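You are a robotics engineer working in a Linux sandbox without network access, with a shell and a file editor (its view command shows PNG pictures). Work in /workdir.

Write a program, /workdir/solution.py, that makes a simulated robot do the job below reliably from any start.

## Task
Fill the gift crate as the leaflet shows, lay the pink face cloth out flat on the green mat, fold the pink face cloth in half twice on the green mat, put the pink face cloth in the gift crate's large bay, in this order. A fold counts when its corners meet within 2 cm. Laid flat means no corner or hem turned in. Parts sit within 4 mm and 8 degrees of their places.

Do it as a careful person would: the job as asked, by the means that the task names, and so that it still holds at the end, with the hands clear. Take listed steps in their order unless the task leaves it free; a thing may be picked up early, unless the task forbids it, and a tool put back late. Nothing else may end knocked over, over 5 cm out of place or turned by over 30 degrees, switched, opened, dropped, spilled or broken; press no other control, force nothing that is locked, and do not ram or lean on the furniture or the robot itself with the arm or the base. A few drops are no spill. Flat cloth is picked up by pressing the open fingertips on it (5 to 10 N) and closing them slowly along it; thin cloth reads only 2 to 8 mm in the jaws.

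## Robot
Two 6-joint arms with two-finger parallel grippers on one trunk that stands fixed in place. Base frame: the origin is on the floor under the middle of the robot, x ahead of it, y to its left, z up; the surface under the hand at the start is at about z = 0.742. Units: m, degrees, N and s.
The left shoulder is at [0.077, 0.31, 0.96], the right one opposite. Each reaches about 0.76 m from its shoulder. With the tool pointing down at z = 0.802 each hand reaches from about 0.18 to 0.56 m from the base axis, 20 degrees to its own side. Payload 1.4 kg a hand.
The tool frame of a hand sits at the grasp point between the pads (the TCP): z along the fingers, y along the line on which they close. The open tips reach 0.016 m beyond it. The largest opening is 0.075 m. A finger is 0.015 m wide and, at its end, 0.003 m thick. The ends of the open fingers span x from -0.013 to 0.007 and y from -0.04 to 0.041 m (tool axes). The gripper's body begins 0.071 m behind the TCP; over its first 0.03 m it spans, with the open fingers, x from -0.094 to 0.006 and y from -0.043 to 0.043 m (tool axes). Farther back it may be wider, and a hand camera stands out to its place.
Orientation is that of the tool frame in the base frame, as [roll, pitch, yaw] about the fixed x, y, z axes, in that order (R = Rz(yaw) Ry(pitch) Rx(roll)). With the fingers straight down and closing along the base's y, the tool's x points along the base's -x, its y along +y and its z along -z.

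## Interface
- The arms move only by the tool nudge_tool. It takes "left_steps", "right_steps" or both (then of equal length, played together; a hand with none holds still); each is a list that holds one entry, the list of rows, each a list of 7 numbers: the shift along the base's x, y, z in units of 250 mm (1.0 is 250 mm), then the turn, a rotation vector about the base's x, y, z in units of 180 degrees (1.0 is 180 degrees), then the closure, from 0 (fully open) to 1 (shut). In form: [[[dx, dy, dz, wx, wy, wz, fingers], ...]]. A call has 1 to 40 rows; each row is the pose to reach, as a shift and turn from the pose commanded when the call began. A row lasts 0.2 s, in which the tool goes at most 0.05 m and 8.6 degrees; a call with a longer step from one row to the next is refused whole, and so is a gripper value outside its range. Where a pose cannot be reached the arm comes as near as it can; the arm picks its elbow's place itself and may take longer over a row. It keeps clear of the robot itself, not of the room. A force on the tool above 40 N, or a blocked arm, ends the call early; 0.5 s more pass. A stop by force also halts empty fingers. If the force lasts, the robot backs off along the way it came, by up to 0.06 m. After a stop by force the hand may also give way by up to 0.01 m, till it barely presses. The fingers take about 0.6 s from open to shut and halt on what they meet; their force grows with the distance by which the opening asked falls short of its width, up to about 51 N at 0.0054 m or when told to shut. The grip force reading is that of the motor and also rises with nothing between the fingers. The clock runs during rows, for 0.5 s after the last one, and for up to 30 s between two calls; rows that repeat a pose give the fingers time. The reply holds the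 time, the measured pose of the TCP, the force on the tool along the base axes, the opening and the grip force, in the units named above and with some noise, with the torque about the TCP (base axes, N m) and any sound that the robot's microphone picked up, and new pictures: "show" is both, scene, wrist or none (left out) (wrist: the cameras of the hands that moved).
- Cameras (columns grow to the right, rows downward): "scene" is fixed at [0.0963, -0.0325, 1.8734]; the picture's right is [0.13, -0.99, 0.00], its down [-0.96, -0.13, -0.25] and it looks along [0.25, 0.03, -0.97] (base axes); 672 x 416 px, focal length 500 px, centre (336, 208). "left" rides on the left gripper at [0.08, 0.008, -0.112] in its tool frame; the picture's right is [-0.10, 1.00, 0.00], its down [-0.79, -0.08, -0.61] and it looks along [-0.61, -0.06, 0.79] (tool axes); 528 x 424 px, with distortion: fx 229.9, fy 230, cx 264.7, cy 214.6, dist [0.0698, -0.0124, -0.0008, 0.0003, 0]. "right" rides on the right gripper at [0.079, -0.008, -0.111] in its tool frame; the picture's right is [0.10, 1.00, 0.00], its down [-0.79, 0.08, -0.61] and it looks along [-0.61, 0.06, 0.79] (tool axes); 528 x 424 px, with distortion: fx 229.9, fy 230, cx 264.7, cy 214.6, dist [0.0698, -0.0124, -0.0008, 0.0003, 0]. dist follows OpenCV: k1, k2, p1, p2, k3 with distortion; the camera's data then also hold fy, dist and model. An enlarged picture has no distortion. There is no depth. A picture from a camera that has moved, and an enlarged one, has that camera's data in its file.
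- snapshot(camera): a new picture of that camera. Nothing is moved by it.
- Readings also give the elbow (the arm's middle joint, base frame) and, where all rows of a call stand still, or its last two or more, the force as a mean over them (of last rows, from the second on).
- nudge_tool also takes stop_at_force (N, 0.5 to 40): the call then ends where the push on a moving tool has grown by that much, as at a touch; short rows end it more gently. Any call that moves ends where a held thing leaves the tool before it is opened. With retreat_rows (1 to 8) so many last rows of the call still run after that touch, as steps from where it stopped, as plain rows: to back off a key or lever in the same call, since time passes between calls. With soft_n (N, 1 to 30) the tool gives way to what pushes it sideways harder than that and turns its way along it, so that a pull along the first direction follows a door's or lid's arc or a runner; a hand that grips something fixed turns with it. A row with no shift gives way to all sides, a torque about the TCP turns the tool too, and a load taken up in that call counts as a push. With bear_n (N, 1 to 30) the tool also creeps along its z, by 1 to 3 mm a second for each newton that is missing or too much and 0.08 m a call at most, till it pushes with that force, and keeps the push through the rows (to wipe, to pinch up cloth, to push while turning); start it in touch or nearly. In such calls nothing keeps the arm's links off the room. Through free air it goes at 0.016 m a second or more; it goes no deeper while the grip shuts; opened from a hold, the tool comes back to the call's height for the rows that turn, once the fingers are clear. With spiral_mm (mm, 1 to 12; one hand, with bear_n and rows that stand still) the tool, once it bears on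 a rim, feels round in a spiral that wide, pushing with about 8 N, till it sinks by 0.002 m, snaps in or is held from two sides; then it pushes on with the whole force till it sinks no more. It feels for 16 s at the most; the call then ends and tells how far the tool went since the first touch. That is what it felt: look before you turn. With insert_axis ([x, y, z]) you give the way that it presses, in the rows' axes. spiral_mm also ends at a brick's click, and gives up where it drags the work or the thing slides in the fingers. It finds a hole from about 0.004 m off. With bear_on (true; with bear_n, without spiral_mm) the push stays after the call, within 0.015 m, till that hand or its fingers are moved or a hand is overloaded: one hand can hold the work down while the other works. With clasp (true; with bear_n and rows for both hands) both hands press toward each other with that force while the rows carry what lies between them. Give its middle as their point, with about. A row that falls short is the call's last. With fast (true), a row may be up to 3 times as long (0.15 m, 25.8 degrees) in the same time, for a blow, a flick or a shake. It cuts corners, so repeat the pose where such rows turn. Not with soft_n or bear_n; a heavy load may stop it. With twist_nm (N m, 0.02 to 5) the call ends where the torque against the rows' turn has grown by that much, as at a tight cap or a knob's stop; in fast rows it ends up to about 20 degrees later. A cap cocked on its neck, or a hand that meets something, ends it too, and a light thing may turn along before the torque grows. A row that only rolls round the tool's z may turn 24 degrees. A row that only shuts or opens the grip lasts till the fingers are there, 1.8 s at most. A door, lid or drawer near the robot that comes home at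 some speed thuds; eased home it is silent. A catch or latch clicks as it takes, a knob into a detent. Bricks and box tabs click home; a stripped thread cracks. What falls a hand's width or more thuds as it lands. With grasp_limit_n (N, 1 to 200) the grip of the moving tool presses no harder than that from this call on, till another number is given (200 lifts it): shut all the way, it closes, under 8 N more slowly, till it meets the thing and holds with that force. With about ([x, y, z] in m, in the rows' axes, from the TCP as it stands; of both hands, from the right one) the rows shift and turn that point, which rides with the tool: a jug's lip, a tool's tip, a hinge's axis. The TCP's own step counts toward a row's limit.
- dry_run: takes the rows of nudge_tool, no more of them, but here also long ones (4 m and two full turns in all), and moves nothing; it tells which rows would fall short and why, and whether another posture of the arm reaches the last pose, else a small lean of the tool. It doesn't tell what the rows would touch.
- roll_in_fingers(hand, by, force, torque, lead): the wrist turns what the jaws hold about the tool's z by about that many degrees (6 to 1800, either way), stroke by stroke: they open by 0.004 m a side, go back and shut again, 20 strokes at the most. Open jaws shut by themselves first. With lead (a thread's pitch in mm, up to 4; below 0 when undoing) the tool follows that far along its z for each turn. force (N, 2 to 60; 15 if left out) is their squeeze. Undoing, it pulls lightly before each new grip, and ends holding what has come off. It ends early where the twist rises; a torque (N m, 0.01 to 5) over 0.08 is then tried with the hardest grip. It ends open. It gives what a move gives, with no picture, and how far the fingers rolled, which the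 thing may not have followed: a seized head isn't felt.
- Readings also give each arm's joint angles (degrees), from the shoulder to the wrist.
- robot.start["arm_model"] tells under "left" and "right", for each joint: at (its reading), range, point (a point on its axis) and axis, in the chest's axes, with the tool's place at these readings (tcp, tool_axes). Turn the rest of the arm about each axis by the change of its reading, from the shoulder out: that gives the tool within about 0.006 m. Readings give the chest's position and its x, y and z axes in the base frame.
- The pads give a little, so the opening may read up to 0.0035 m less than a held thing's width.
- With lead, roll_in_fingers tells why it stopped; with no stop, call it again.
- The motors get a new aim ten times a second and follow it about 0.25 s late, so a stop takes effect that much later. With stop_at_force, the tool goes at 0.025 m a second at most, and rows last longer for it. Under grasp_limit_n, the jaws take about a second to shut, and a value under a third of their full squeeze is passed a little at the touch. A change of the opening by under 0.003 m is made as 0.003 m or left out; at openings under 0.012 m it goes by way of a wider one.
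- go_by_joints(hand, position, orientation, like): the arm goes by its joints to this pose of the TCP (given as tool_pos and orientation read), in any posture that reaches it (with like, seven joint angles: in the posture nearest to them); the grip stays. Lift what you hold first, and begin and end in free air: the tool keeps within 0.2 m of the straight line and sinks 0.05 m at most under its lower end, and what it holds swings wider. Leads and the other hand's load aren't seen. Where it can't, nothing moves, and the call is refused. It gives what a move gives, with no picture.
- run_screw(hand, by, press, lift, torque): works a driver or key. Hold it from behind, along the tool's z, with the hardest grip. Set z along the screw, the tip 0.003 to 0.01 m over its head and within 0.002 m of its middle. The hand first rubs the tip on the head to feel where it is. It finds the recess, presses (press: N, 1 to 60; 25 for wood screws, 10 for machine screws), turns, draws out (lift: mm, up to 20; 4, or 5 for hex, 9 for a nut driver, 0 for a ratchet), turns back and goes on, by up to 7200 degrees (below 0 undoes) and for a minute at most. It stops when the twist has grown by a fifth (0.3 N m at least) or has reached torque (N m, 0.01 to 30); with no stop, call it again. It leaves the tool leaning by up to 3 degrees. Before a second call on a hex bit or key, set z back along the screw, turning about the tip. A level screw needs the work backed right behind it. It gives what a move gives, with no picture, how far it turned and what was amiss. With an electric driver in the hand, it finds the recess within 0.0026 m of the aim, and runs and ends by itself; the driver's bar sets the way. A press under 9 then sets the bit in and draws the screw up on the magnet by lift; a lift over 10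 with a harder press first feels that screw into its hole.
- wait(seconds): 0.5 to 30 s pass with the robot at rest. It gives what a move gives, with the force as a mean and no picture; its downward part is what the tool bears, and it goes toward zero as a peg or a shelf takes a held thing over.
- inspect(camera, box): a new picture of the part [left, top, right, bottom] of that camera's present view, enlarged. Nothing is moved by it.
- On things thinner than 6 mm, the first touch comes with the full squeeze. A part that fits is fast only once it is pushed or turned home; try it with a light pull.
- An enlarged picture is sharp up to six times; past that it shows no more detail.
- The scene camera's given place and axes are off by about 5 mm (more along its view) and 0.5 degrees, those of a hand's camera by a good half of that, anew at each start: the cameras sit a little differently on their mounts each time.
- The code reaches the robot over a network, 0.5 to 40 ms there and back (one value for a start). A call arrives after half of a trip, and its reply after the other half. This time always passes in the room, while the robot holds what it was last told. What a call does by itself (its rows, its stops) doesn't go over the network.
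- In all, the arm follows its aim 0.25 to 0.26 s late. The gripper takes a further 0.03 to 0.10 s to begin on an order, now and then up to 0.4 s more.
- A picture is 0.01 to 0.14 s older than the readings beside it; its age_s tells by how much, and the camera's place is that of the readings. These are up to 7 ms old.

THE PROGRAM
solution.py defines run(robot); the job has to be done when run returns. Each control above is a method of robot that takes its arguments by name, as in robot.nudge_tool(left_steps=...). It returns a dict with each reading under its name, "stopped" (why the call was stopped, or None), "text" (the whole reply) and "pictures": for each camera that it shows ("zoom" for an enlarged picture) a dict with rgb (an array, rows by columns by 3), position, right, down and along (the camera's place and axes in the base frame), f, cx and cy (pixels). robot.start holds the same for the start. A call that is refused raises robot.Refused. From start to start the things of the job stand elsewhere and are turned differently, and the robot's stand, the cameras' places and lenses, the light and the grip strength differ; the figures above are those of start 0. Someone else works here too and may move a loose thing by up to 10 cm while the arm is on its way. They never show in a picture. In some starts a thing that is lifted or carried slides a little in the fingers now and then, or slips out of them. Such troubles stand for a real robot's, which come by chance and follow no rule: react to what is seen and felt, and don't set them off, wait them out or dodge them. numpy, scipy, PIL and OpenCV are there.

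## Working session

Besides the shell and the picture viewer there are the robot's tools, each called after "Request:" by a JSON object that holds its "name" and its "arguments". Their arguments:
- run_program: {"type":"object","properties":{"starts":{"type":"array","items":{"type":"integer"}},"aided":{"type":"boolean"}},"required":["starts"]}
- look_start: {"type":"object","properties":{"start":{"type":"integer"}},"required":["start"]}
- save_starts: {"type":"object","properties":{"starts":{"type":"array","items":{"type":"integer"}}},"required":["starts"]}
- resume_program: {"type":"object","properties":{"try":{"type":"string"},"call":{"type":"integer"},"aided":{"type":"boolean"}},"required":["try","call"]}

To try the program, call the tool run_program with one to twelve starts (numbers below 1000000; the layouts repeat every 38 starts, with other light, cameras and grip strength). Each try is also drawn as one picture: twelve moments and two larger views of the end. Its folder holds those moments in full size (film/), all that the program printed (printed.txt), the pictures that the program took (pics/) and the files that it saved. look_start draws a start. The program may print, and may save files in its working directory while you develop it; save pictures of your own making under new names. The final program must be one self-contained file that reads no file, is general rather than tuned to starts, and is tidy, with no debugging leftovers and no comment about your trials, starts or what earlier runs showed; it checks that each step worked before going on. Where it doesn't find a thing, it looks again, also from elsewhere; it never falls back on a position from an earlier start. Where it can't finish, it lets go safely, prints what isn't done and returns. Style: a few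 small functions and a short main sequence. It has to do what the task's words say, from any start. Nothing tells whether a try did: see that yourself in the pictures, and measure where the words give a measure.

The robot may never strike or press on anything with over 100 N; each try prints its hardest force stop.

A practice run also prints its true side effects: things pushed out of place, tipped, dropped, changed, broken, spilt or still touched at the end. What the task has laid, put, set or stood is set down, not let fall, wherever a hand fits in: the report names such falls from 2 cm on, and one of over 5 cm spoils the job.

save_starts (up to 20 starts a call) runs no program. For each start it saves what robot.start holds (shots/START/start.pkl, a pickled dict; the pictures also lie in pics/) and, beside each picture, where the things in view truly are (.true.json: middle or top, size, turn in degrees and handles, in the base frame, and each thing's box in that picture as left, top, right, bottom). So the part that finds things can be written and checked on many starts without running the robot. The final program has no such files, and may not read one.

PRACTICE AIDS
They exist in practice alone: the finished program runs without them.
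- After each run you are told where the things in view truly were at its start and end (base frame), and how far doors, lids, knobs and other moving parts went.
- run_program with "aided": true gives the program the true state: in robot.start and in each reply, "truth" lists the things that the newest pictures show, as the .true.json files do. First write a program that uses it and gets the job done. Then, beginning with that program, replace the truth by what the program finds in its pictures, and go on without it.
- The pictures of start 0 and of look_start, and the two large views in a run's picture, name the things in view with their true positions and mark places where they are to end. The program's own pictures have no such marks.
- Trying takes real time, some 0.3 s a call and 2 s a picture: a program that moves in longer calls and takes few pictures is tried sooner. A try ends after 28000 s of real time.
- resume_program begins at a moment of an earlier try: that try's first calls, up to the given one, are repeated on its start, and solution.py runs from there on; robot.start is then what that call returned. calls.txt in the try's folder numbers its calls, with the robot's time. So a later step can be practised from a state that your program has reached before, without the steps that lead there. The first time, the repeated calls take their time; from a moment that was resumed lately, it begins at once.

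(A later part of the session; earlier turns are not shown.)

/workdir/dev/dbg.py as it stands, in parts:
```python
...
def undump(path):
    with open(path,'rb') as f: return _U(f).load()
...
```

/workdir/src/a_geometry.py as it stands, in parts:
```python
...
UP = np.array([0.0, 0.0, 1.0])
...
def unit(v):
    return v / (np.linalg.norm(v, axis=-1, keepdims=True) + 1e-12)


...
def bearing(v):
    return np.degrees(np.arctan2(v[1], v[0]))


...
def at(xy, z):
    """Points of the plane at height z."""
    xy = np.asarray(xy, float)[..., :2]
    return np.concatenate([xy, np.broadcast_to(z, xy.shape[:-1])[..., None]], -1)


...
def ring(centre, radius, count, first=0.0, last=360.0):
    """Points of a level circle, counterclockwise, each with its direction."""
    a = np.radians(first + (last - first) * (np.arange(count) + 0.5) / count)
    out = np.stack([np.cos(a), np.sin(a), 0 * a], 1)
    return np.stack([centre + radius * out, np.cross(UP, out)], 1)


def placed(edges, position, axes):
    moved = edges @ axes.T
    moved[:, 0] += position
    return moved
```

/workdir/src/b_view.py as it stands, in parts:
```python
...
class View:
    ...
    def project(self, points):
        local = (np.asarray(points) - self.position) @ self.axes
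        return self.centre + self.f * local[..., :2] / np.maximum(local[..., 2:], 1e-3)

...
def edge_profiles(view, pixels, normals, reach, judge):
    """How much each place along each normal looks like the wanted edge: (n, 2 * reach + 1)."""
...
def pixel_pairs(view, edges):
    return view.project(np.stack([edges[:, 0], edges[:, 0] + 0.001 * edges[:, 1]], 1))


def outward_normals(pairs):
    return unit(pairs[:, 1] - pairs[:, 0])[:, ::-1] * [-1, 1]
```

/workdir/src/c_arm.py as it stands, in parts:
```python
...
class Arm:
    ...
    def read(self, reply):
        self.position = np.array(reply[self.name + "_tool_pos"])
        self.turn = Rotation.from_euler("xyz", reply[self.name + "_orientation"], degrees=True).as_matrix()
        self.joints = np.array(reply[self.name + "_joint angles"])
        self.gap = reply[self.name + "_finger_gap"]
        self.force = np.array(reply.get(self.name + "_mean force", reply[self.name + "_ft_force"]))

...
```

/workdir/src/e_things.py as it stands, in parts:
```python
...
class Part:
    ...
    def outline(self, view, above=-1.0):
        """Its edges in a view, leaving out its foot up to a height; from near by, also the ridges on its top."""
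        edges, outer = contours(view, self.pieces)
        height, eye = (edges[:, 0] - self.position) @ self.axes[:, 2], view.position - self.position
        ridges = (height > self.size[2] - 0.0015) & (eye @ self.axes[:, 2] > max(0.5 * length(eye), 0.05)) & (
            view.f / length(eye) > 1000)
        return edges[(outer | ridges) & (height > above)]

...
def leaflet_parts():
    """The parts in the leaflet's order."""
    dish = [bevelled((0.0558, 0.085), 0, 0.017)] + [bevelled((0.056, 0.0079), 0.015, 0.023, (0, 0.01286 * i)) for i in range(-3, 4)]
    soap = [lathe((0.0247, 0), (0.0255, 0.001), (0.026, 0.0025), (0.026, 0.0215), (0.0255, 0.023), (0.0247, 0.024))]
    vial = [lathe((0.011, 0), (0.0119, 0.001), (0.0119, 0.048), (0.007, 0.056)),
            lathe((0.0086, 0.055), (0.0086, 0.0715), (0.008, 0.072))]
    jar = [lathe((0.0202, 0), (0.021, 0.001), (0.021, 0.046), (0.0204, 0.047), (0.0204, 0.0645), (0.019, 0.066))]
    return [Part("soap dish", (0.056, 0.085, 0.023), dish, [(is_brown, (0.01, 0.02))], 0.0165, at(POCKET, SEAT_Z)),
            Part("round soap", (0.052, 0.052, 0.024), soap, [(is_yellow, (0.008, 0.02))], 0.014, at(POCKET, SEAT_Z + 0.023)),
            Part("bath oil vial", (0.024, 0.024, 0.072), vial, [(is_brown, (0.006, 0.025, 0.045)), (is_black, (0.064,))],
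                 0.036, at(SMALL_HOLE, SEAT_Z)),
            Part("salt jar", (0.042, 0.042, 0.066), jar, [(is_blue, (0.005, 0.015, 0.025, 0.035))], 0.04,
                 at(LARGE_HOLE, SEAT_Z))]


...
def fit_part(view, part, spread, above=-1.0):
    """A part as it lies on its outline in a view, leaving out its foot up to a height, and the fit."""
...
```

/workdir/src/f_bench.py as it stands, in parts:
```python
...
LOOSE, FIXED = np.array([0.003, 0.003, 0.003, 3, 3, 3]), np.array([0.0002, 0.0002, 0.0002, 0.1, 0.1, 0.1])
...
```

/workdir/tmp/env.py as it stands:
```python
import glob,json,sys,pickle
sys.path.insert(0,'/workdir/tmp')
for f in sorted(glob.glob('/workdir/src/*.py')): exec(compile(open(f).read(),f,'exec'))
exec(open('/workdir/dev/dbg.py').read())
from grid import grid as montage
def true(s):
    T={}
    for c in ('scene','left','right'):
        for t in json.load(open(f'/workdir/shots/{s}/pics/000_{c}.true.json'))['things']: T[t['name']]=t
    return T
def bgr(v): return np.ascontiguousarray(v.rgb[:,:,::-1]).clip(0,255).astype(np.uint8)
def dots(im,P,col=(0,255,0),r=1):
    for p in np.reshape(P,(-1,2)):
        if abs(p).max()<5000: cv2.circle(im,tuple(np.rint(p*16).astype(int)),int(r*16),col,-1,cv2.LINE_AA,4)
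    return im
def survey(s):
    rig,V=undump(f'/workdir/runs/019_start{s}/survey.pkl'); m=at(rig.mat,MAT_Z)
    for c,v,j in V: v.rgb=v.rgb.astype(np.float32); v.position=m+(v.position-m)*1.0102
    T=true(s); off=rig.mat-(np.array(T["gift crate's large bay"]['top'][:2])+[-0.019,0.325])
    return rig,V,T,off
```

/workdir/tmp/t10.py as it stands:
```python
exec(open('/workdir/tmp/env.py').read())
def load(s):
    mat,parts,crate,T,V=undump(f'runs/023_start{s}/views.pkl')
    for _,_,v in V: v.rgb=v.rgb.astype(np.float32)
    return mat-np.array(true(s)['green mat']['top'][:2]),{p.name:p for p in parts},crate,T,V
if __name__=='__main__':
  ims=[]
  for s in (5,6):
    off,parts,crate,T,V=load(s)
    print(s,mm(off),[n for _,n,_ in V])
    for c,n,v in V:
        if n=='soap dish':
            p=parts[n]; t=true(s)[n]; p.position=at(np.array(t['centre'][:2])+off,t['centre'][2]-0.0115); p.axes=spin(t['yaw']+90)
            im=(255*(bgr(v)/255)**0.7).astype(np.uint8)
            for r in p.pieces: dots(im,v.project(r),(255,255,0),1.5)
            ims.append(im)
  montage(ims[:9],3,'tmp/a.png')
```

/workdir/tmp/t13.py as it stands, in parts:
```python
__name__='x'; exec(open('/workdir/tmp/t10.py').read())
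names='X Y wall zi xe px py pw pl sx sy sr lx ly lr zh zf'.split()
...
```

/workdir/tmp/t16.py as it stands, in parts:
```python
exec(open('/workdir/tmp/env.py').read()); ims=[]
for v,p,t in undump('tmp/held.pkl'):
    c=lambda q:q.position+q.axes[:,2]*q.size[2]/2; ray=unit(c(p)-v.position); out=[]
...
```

```bash
cd /workdir; cat > tmp/t17.py <<'E'
__name__='x'; exec(open('/workdir/tmp/t10.py').read()); ims=[]
H=[(v,p) for v,p,t in undump('tmp/held.pkl') if p.name=='salt jar'][::2]
for s,n in ((5,175),(6,212)):
    v,p,*_=undump(f'runs/025_start{s}/v{n}.pkl'); v.rgb=v.rgb.astype(np.float32); H.append((v,p))
off,parts,crate,T,V=load(5); H+=[(v,parts[n]) for c,n,v in V if n=='salt jar'][:1]
for v,p in H:
    q,f=fit_part(v,replace(leaflet_parts()[3],position=p.position,axes=p.axes),LOOSE)
    P=v.project(np.concatenate(q.pieces)); c=(P.max(0)+P.min(0))/2; h=np.ptp(P,axis=0).max()*0.56; Z=260/h
    M=np.array([[Z,0,-(c[0]-h)*Z],[0,Z,-(c[1]-h)*Z]]); im=cv2.warpAffine(bgr(v),M,(520,520),flags=cv2.INTER_CUBIC); im=(255*(im/255)**0.6).astype(np.uint8)
    dots(im,v.project(q.outline(v)[:,0])*Z+M[:,2],(0,255,0),1)
    for r,z,col in((0.021,0.05,(0,0,255)),(0.019,0.066,(255,0,255))): dots(im,v.project(ring(z*UP,r,50)[:,0]@q.axes.T+q.position)*Z+M[:,2],col,1)
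    ims.append(im)
montage(ims,3,'tmp/a.png')
E
python3 tmp/t17.py
```

```text
(no output)
```

View /workdir/tmp/a.png

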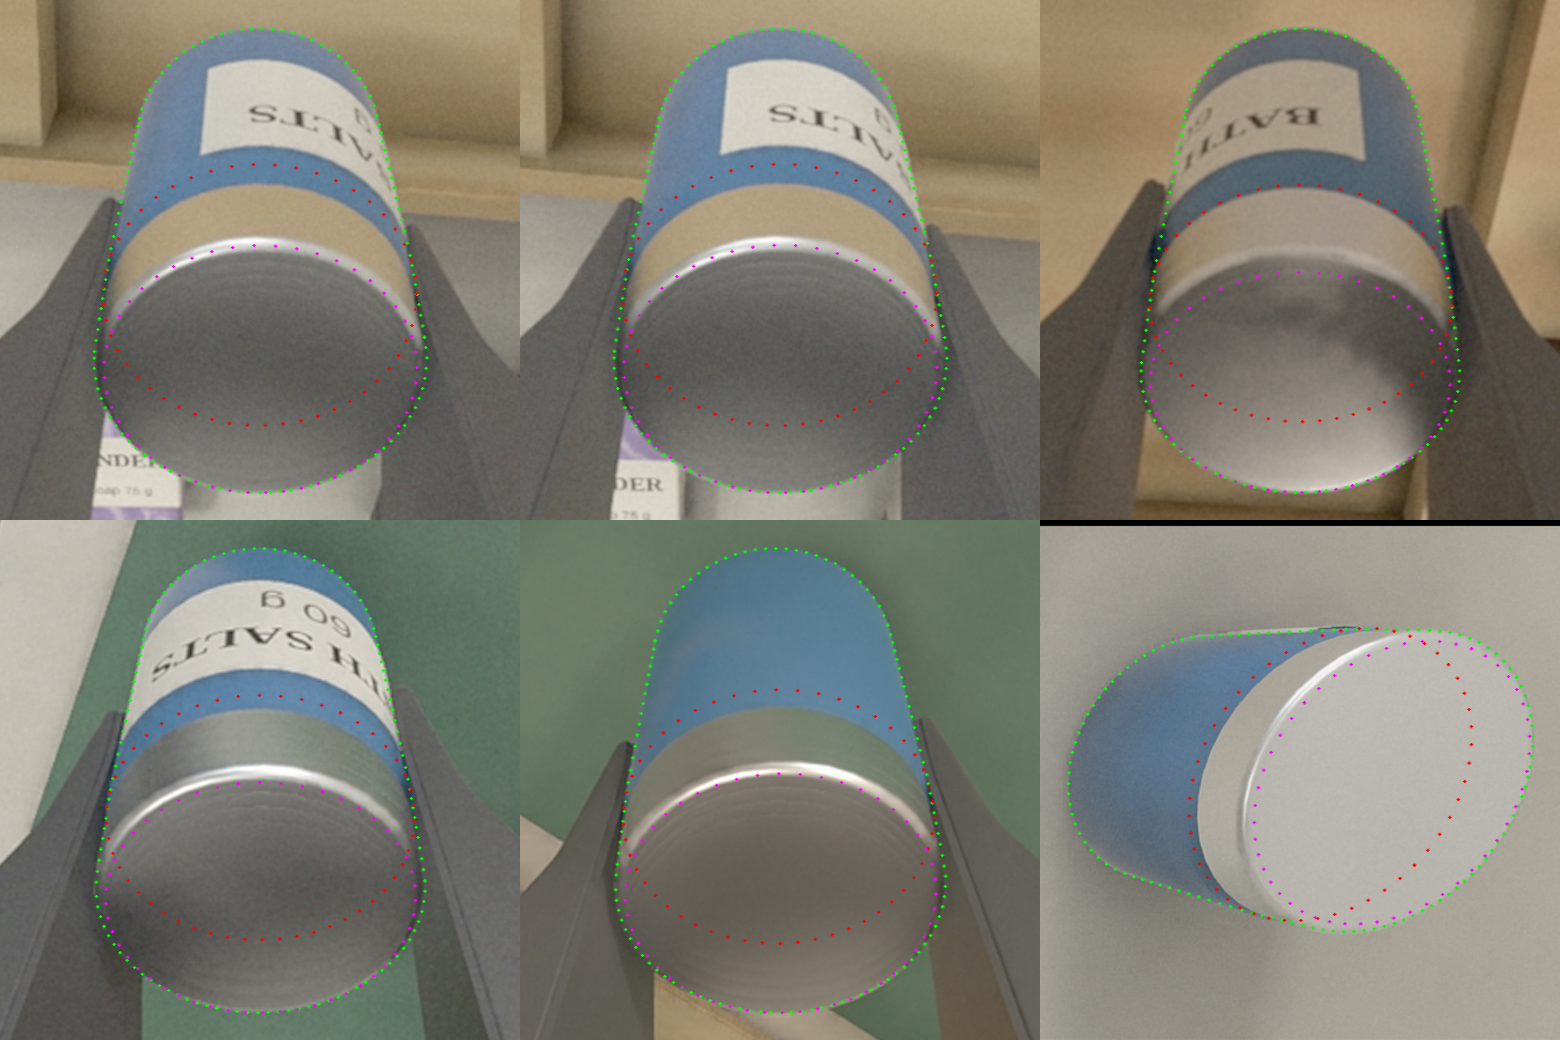

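```bash
cd /workdir; cat > tmp/t18.py <<'E'
__name__='x'; exec(open('/workdir/tmp/t10.py').read())
for i,r,z0 in ((3,0.0206,0.052),(2,0.0086,0.056)):
  out=[]
  for s in (5,6):
    off,parts,crate,T,V=load(s); P=leaflet_parts()[i]
    for c,n,v in V:
        if n!=P.name: continue
        q,f=fit_part(v,replace(P,position=at(parts[n].position,0.74)),(0.003,0.003,0.001,.01,.01,.01)); b=bearing(v.position-q.position); sc=[]
        zs=z0+np.arange(-0.005,0.005,0.0001)
        for z in zs:
            E=placed(ring(z*UP,r,20,b-55,b+55)*[[1],[-1]],q.position,q.axes); pr=pixel_pairs(v,E)
            sc.append(edge_profiles(v,pr[:,0],outward_normals(pr),1,q.edge)[0][:,1].mean())
        out.append((round(1000*zs[np.argmax(sc)].item(),1),round(max(sc).item(),2),round(np.degrees(np.arccos(unit(v.position-q.position)[2])).item())))
  print(P.name,out)
E
python3 tmp/t18.py
```

```text
salt jar [(52.2, 0.21, 25), (53.5, 0.19, 25), (52.4, 0.18, 20), (52.5, 0.18, 47), (56.9, 0.05, 5), (52.2, 0.07, 5), (56.9, 0.01, 4), (52.1, 0.16, 37), (52.0, 0.23, 23)]
bath oil vial [(56.6, 0.03, 19), (55.0, 0.03, 13), (56.1, 0.01, 20), (55.8, 0.04, 13), (56.4, 0.04, 24), (56.1, 0.03, 21), (56.3, 0.02, 22), (56.2, 0.02, 19), (56.6, 0.08, 42), (56.4, 0.07, 35)]
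```

```bash
cd /workdir && ls && ls src dev tmp | head -100 && wc -l src/* dev/*
```

```text
__pycache__
dev
mk.sh
pics
runs
shots
solution.py
src
start0
tmp
dev:
base.py
cl.py
dbg.py
e1.py
e10.py
e11.py
e12.py
e13.py
e14.py
e2.py
e3.py
e4.py
e5.py
e6.py
e7.py
e8.py
e9.py
kin.py
p1.py

src:
a_geometry.py
b_view.py
c_arm.py
d_rig.py
e_things.py
f_bench.py
g_parts.py

tmp:
L
a.png
b.png
c.png
cal.py
cal2.py
cal3.py
col.py
crate.pkl
d.png
env.py
fake.py
finger.py
grid.py
held.pkl
m0.png
m12.png
m18.png
m24.png
m30.png
m36.png
m6.png
mont.py
pnp.py
s1.py
s2.py
show.sh
t.py
t1.py
t10.py
t11.py
t12.py
t13.py
t14.py
t15.py
t16.py
t17.py
t18.py
t2.py
t3.py
t4.py
t5.py
t6.py
t7.py
t8.py
tab.py
   95 src/a_geometry.py
  223 src/b_view.py
  169 src/c_arm.py
  328 src/d_rig.py
  203 src/e_things.py
   89 src/f_bench.py
  336 src/g_parts.py
   60 dev/base.py
   45 dev/cl.py
   57 dev/dbg.py
   19 dev/e1.py
    3 dev/e10.py
   16 dev/e11.py
   12 dev/e12.py
   29 dev/e13.py
   16 dev/e14.py
   20 dev/e2.py
   13 dev/e3.py
   12 dev/e4.py
   10 dev/e5.py
   15 dev/e6.py
   21 dev/e7.py
   17 dev/e8.py
   17 dev/e9.py
   37 dev/kin.py
    5 dev/p1.py
 1867 total
```

```bash
cd /workdir && cat src/a_geometry.py src/b_view.py
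```

```text
"""Fill the gift crate, then spread the face cloth, fold it twice and lay it in the crate's large bay."""
import itertools
from dataclasses import dataclass, field, replace

import cv2
import numpy as np
from scipy import ndimage
from scipy.optimize import least_squares
from scipy.spatial.transform import Rotation

TABLE_Z, MAT_Z = 0.740, 0.742
MAT_SIZE = np.array([0.38, 0.41])
UP = np.array([0.0, 0.0, 1.0])
TIP = 0.016  # from the grasp point to the fingertips
OPEN = 0.075


class Trouble(Exception):
    """A step cannot be finished."""


# ---------------------------------------------------------------- geometry

def rot(vector):
    return cv2.Rodrigues(np.asarray(vector, float))[0]


def rotvec(matrix):
    return Rotation.from_matrix(matrix).as_rotvec()


def spin(degrees):
    return rot(np.radians(degrees) * UP)


def unit(v):
    return v / (np.linalg.norm(v, axis=-1, keepdims=True) + 1e-12)


def length(v):
    return np.linalg.norm(v, axis=-1)


def wrap(degrees, period=360.0):
    return (degrees + period / 2) % period - period / 2


def bearing(v):
    return np.degrees(np.arctan2(v[1], v[0]))


def heading(degrees):
    return np.array([np.cos(np.radians(degrees)), np.sin(np.radians(degrees))])


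def level(axes):
    return spin(bearing(axes[:, 0]))


def at(xy, z):
    """Points of the plane at height z."""
    xy = np.asarray(xy, float)[..., :2]
    return np.concatenate([xy, np.broadcast_to(z, xy.shape[:-1])[..., None]], -1)


def fingers_down(yaw, lean=0.0):
    """Tool axes with the jaws level, the camera behind as seen along yaw, and the fingers leaning ahead."""
    return spin(yaw) @ rot([0, -np.radians(lean), 0]) @ np.diag([-1.0, 1.0, -1.0])


def rectangle(size, centre=(0, 0), yaw=0.0):
    """Corners, counterclockwise."""
    return np.array([[-1, -1], [1, -1], [1, 1], [-1, 1]]) * np.asarray(size) / 2 @ spin(yaw)[:2, :2].T + centre


def polyline(corners, count, closed=True):
    """Points along the sides of a polygon, each with its direction: an array (n, 2, 3)."""
    ends = np.roll(corners, -1, 0) if closed else corners[1:]
    steps = (np.arange(count)[:, None] + 1) / (count + 1)
    return np.concatenate([np.stack([a + steps * (b - a), np.tile(unit(b - a), (count, 1))], 1)
                           for a, b in zip(corners, ends)])


def ring(centre, radius, count, first=0.0, last=360.0):
    """Points of a level circle, counterclockwise, each with its direction."""
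    a = np.radians(first + (last - first) * (np.arange(count) + 0.5) / count)
    out = np.stack([np.cos(a), np.sin(a), 0 * a], 1)
    return np.stack([centre + radius * out, np.cross(UP, out)], 1)


def placed(edges, position, axes):
    moved = edges @ axes.T
    moved[:, 0] += position
    return moved


# ---------------------------------------------------------------- pictures

@dataclass
class View:
    """A picture without distortion, its camera's pose, the colour of the table, and a mask of what is hidden."""
    rgb: np.ndarray
    position: np.ndarray
    axes: np.ndarray
    f: float
    centre: np.ndarray
    white: np.ndarray = None
    hidden: np.ndarray = None

    def project(self, points):
        local = (np.asarray(points) - self.position) @ self.axes
        return self.centre + self.f * local[..., :2] / np.maximum(local[..., 2:], 1e-3)

    def rays(self, pixels):
        return at((np.asarray(pixels) - self.centre) / self.f, 1.0) @ self.axes.T

    def on_plane(self, pixels, z):
        rays = self.rays(pixels)
        return self.position + rays * (z - self.position[2]) / np.minimum(rays[..., 2:], -1e-3)

    def sample(self, image, pixels):
        """The image's values at these pixels, of any shape."""
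        flat = np.clip(pixels.reshape(-1, 2), -9, 9999).astype(np.float32)
        rows = np.resize(flat, (-(-len(flat) // 512), 512, 2))
        values = cv2.remap(image, rows, None, cv2.INTER_LINEAR, borderMode=cv2.BORDER_REPLICATE)
        return values.reshape(-1, *image.shape[2:])[:len(flat)].reshape(*pixels.shape[:-1], *image.shape[2:])

    def shows(self, pixels):
        inside = ((pixels > 1) & (pixels < np.array(self.rgb.shape[1::-1]) - 2)).all(-1)
        return inside & (self.sample(self.hidden, pixels) == 0)

    def tint(self, rgb):
        """Log red/green, log blue/green and log brightness, all relative to the table."""
        return log_colour(rgb) - self.white

    def shifted(self, twist, pivot):
        turn = rot(twist[3:])
        return replace(self, position=pivot + twist[:3] + turn @ (self.position - pivot), axes=turn @ self.axes)

    def covered(self, pieces, margin):
        """A mask of what these convex bodies cover, grown by margin pixels."""
        mask = np.zeros(self.rgb.shape[:2], np.uint8)
        for piece in pieces:
            if ((piece - self.position) @ self.axes[:, 2]).max() > 0:
                cv2.fillConvexPoly(mask, cv2.convexHull(np.int32(self.project(piece).clip(-9000, 9000).round())), 1)
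        return cv2.dilate(mask, disc(margin))

    def without(self, pieces):
        return replace(self, hidden=self.hidden | self.covered(pieces, self.f / 100))


def disc(radius):
    return cv2.getStructuringElement(cv2.MORPH_ELLIPSE, (2 * int(radius) + 1,) * 2)


def log_colour(rgb):
    r, g, b = np.moveaxis(np.log(np.maximum(rgb, 0) + 4), -1, 0)
    return np.stack([r - g, b - g, g], -1)


def table_white(rgb, last):
    """The colour of the table: the bright, nearly grey part of a picture. Without one, the last known tint."""
    colour = log_colour(rgb[::4, ::4]).reshape(-1, 3)
    reach = 0.2 if last is None else 0.09
    tint = np.array([0.05, -0.11]) if last is None else last[:2]
    grey = colour[(length(colour[:, :2] - tint) < reach) & (colour[:, 2] > np.percentile(colour[:, 2], 60))
                  & (colour[:, 2] > 4.4) & (colour[:, 2] < 5.5)]
    if len(grey) > 0.04 * len(colour):
        return np.median(grey, 0)
    return np.r_[tint, 5.0 if last is None else last[2]]


def ramp(value, zero, one):
    return np.clip((value - zero) / (one - zero), 0, 1)


def has_hue(c, low, high):
    """How surely a tint is coloured, with a hue in this range: 0 is yellowish green, 90 is red, -135 is blue."""
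    hue = np.degrees(np.arctan2(c[..., 0], -c[..., 1]))
    return ramp(length(c[..., :2]), 0.1, 0.18) * ramp(hue, low - 3, low + 3) * ramp(hue, high + 3, high - 3)


def is_green(c):
    return ramp(c[..., 0], -0.1, -0.2) * ramp(c[..., 1], 0.12, 0.04)


def is_pink(c):
    return has_hue(c, 76, 125)


def is_yellow(c):
    return has_hue(c, -2, 21)


def is_wood(c):
    return has_hue(c, 20, 40)


def is_brown(c):
    return has_hue(c, 35, 68) * ramp(c[..., 2], -0.25, -0.45)


def is_blue(c):
    return has_hue(c, -170, -112)


def is_black(c):
    return ramp(length(c[..., :2]), 0.3, 0.2) * ramp(c[..., 2], -0.7, -1.0)


def is_table(c):
    return ramp(length(c[..., :2]), 0.16, 0.1) * ramp(c[..., 2], -0.9, -0.6)


def is_ground(c):
    return np.maximum(is_table(c), is_green(c))


@dataclass
class Fit:
    """Parameters that lay an outline on a picture's edges."""
    x: np.ndarray
    information: np.ndarray
    seen: np.ndarray
    met: np.ndarray
    score: float

    @property
    def share(self):
        return self.met.sum() / max(self.seen.sum(), 1)


def edge_profiles(view, pixels, normals, reach, judge):
    """How much each place along each normal looks like the wanted edge: (n, 2 * reach + 1)."""
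    steps = np.arange(-reach - 4, reach + 5)
    line = pixels[:, None] + steps[:, None] * normals[:, None]
    side = normals[:, None, ::-1] * [1, -1]
    rgb = np.mean([view.sample(view.rgb, line + k * side) for k in (-2, -1, 0, 1, 2)], 0)
    rgb = ndimage.gaussian_filter1d(rgb, 0.7, axis=1)
    inside, outside = rgb[:, :-8], rgb[:, 8:]
    slope = length(rgb[:, 5:-3] - rgb[:, 3:-5]) / length(inside + outside + 20)
    visible = view.shows(line)
    visible = visible[:, :-8] & visible[:, 8:]
    return slope * judge(view.tint(inside), view.tint(outside)) * visible, visible[:, reach]


def fit_outline(view, outline, doubt, judge, contrast=0.03):
    """Lay outline(x) on the picture's edges, for x of about zero with the covariance doubt.

    outline(x) gives pairs of pixels, a point and its neighbour along the edge, with the inside to the left.
    judge(inside, outside) weighs an edge by the colours on its sides.
    """
    root, size = np.linalg.cholesky(doubt), len(doubt)
    inverse = np.linalg.inv(root)

    def linearise(z):
        pairs = outline(root @ z)
        normals = outward_normals(pairs)
        slopes = [((outline(root @ (z + 0.01 * e))[:, 0] - pairs[:, 0]) * normals).sum(1) * 100 for e in np.eye(size)]
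        return pairs[:, 0], normals, np.array(slopes).T

    def refined(z):
        for reach in (6, 4, 3):
            pixels, normals, slopes = linearise(z)
            strength, seen = edge_profiles(view, pixels, normals, reach, judge)
            peak = (strength * (1 - 0.4 * np.linspace(-1, 1, 2 * reach + 1) ** 2))[:, 1:-1].argmax(1) + 1
            before, best, after = (strength[np.arange(len(peak)), peak + k] for k in (-1, 0, 1))
            offset = peak - reach + np.clip((after - before) / (4 * best - 2 * (after + before) + 1e-9), -1, 1)
            trust = ramp(best, 0.4 * contrast, contrast) * (best >= 0.9 * np.maximum(before, after))
            step = np.zeros(size)
            for _ in range(6):
                miss = offset - slopes @ step
                weight = trust / (1 + (miss / (reach / 4)) ** 2) ** 2
                information = slopes.T @ (weight[:, None] * slopes) / 2
                step = np.linalg.solve(information + np.eye(size), slopes.T @ (weight * offset) / 2 - z)
            z = z + step
        score = (trust / (1 + miss ** 2)).sum() / max(seen.sum(), 1) - 0.003 * z @ z
        return Fit(root @ z, inverse.T @ information @ inverse, seen, seen & (trust > 0.5) & (abs(miss) < 1.5), score)

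    pixels, normals, slopes = linearise(np.zeros(size))
    usable = view.shows(pixels)
    if not usable.any():
        return Fit(np.zeros(size), np.zeros((size, size)), usable, usable, 0.0)
    reach = int(np.clip(3 * np.percentile(length(slopes[usable]), 80), 6, 90))
    strength = np.tanh(edge_profiles(view, pixels, normals, reach, judge)[0] / (2 * contrast))
    starts = [np.zeros(size)] + [search_profiles(strength, slopes, spread) for spread in (0.7, 1.3)]
    return max(map(refined, starts), key=lambda fit: fit.score * fit.seen.sum() ** 0.5)


def search_profiles(strength, slopes, spread):
    """The parameters (in standard deviations) under which most points lie on edges, by a narrowing random search."""
    random = np.random.default_rng(0)
    count, size = slopes.shape
    reach = strength.shape[1] // 2
    live = strength.max(1) > 0.2
    if live.sum() < 3:
        return np.zeros(size)
    every = 1 + live.sum() // 200
    strength, slopes = strength[live][::every], slopes[live][::every]
    tries = random.normal(size=(3000, size)) * spread
    for blur in np.geomspace(max(reach * spread / 8, 1.2), 0.8, 8):
        wide = ndimage.gaussian_filter1d(ndimage.maximum_filter1d(strength, 2 * int(blur) + 1), blur / 2)
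        wide[:, [0, -1]] = 0
        index = np.clip(np.rint(tries @ slopes.T).astype(int) + reach, 0, 2 * reach)
        score = wide[np.arange(len(wide)), index].sum(1) - 0.004 * len(wide) * (tries ** 2).sum(1)
        best = tries[np.argsort(-score)[:100]]
        jitter = np.linalg.inv(np.eye(size) * 4 + slopes.T @ slopes / len(slopes) * size / blur ** 2)
        tries = np.concatenate([best, np.repeat(best, 14, 0) + random.multivariate_normal(np.zeros(size), jitter, 1400)])
    return best[0]


def pixel_pairs(view, edges):
    return view.project(np.stack([edges[:, 0], edges[:, 0] + 0.001 * edges[:, 1]], 1))


def outward_normals(pairs):
    return unit(pairs[:, 1] - pairs[:, 0])[:, ::-1] * [-1, 1]
```

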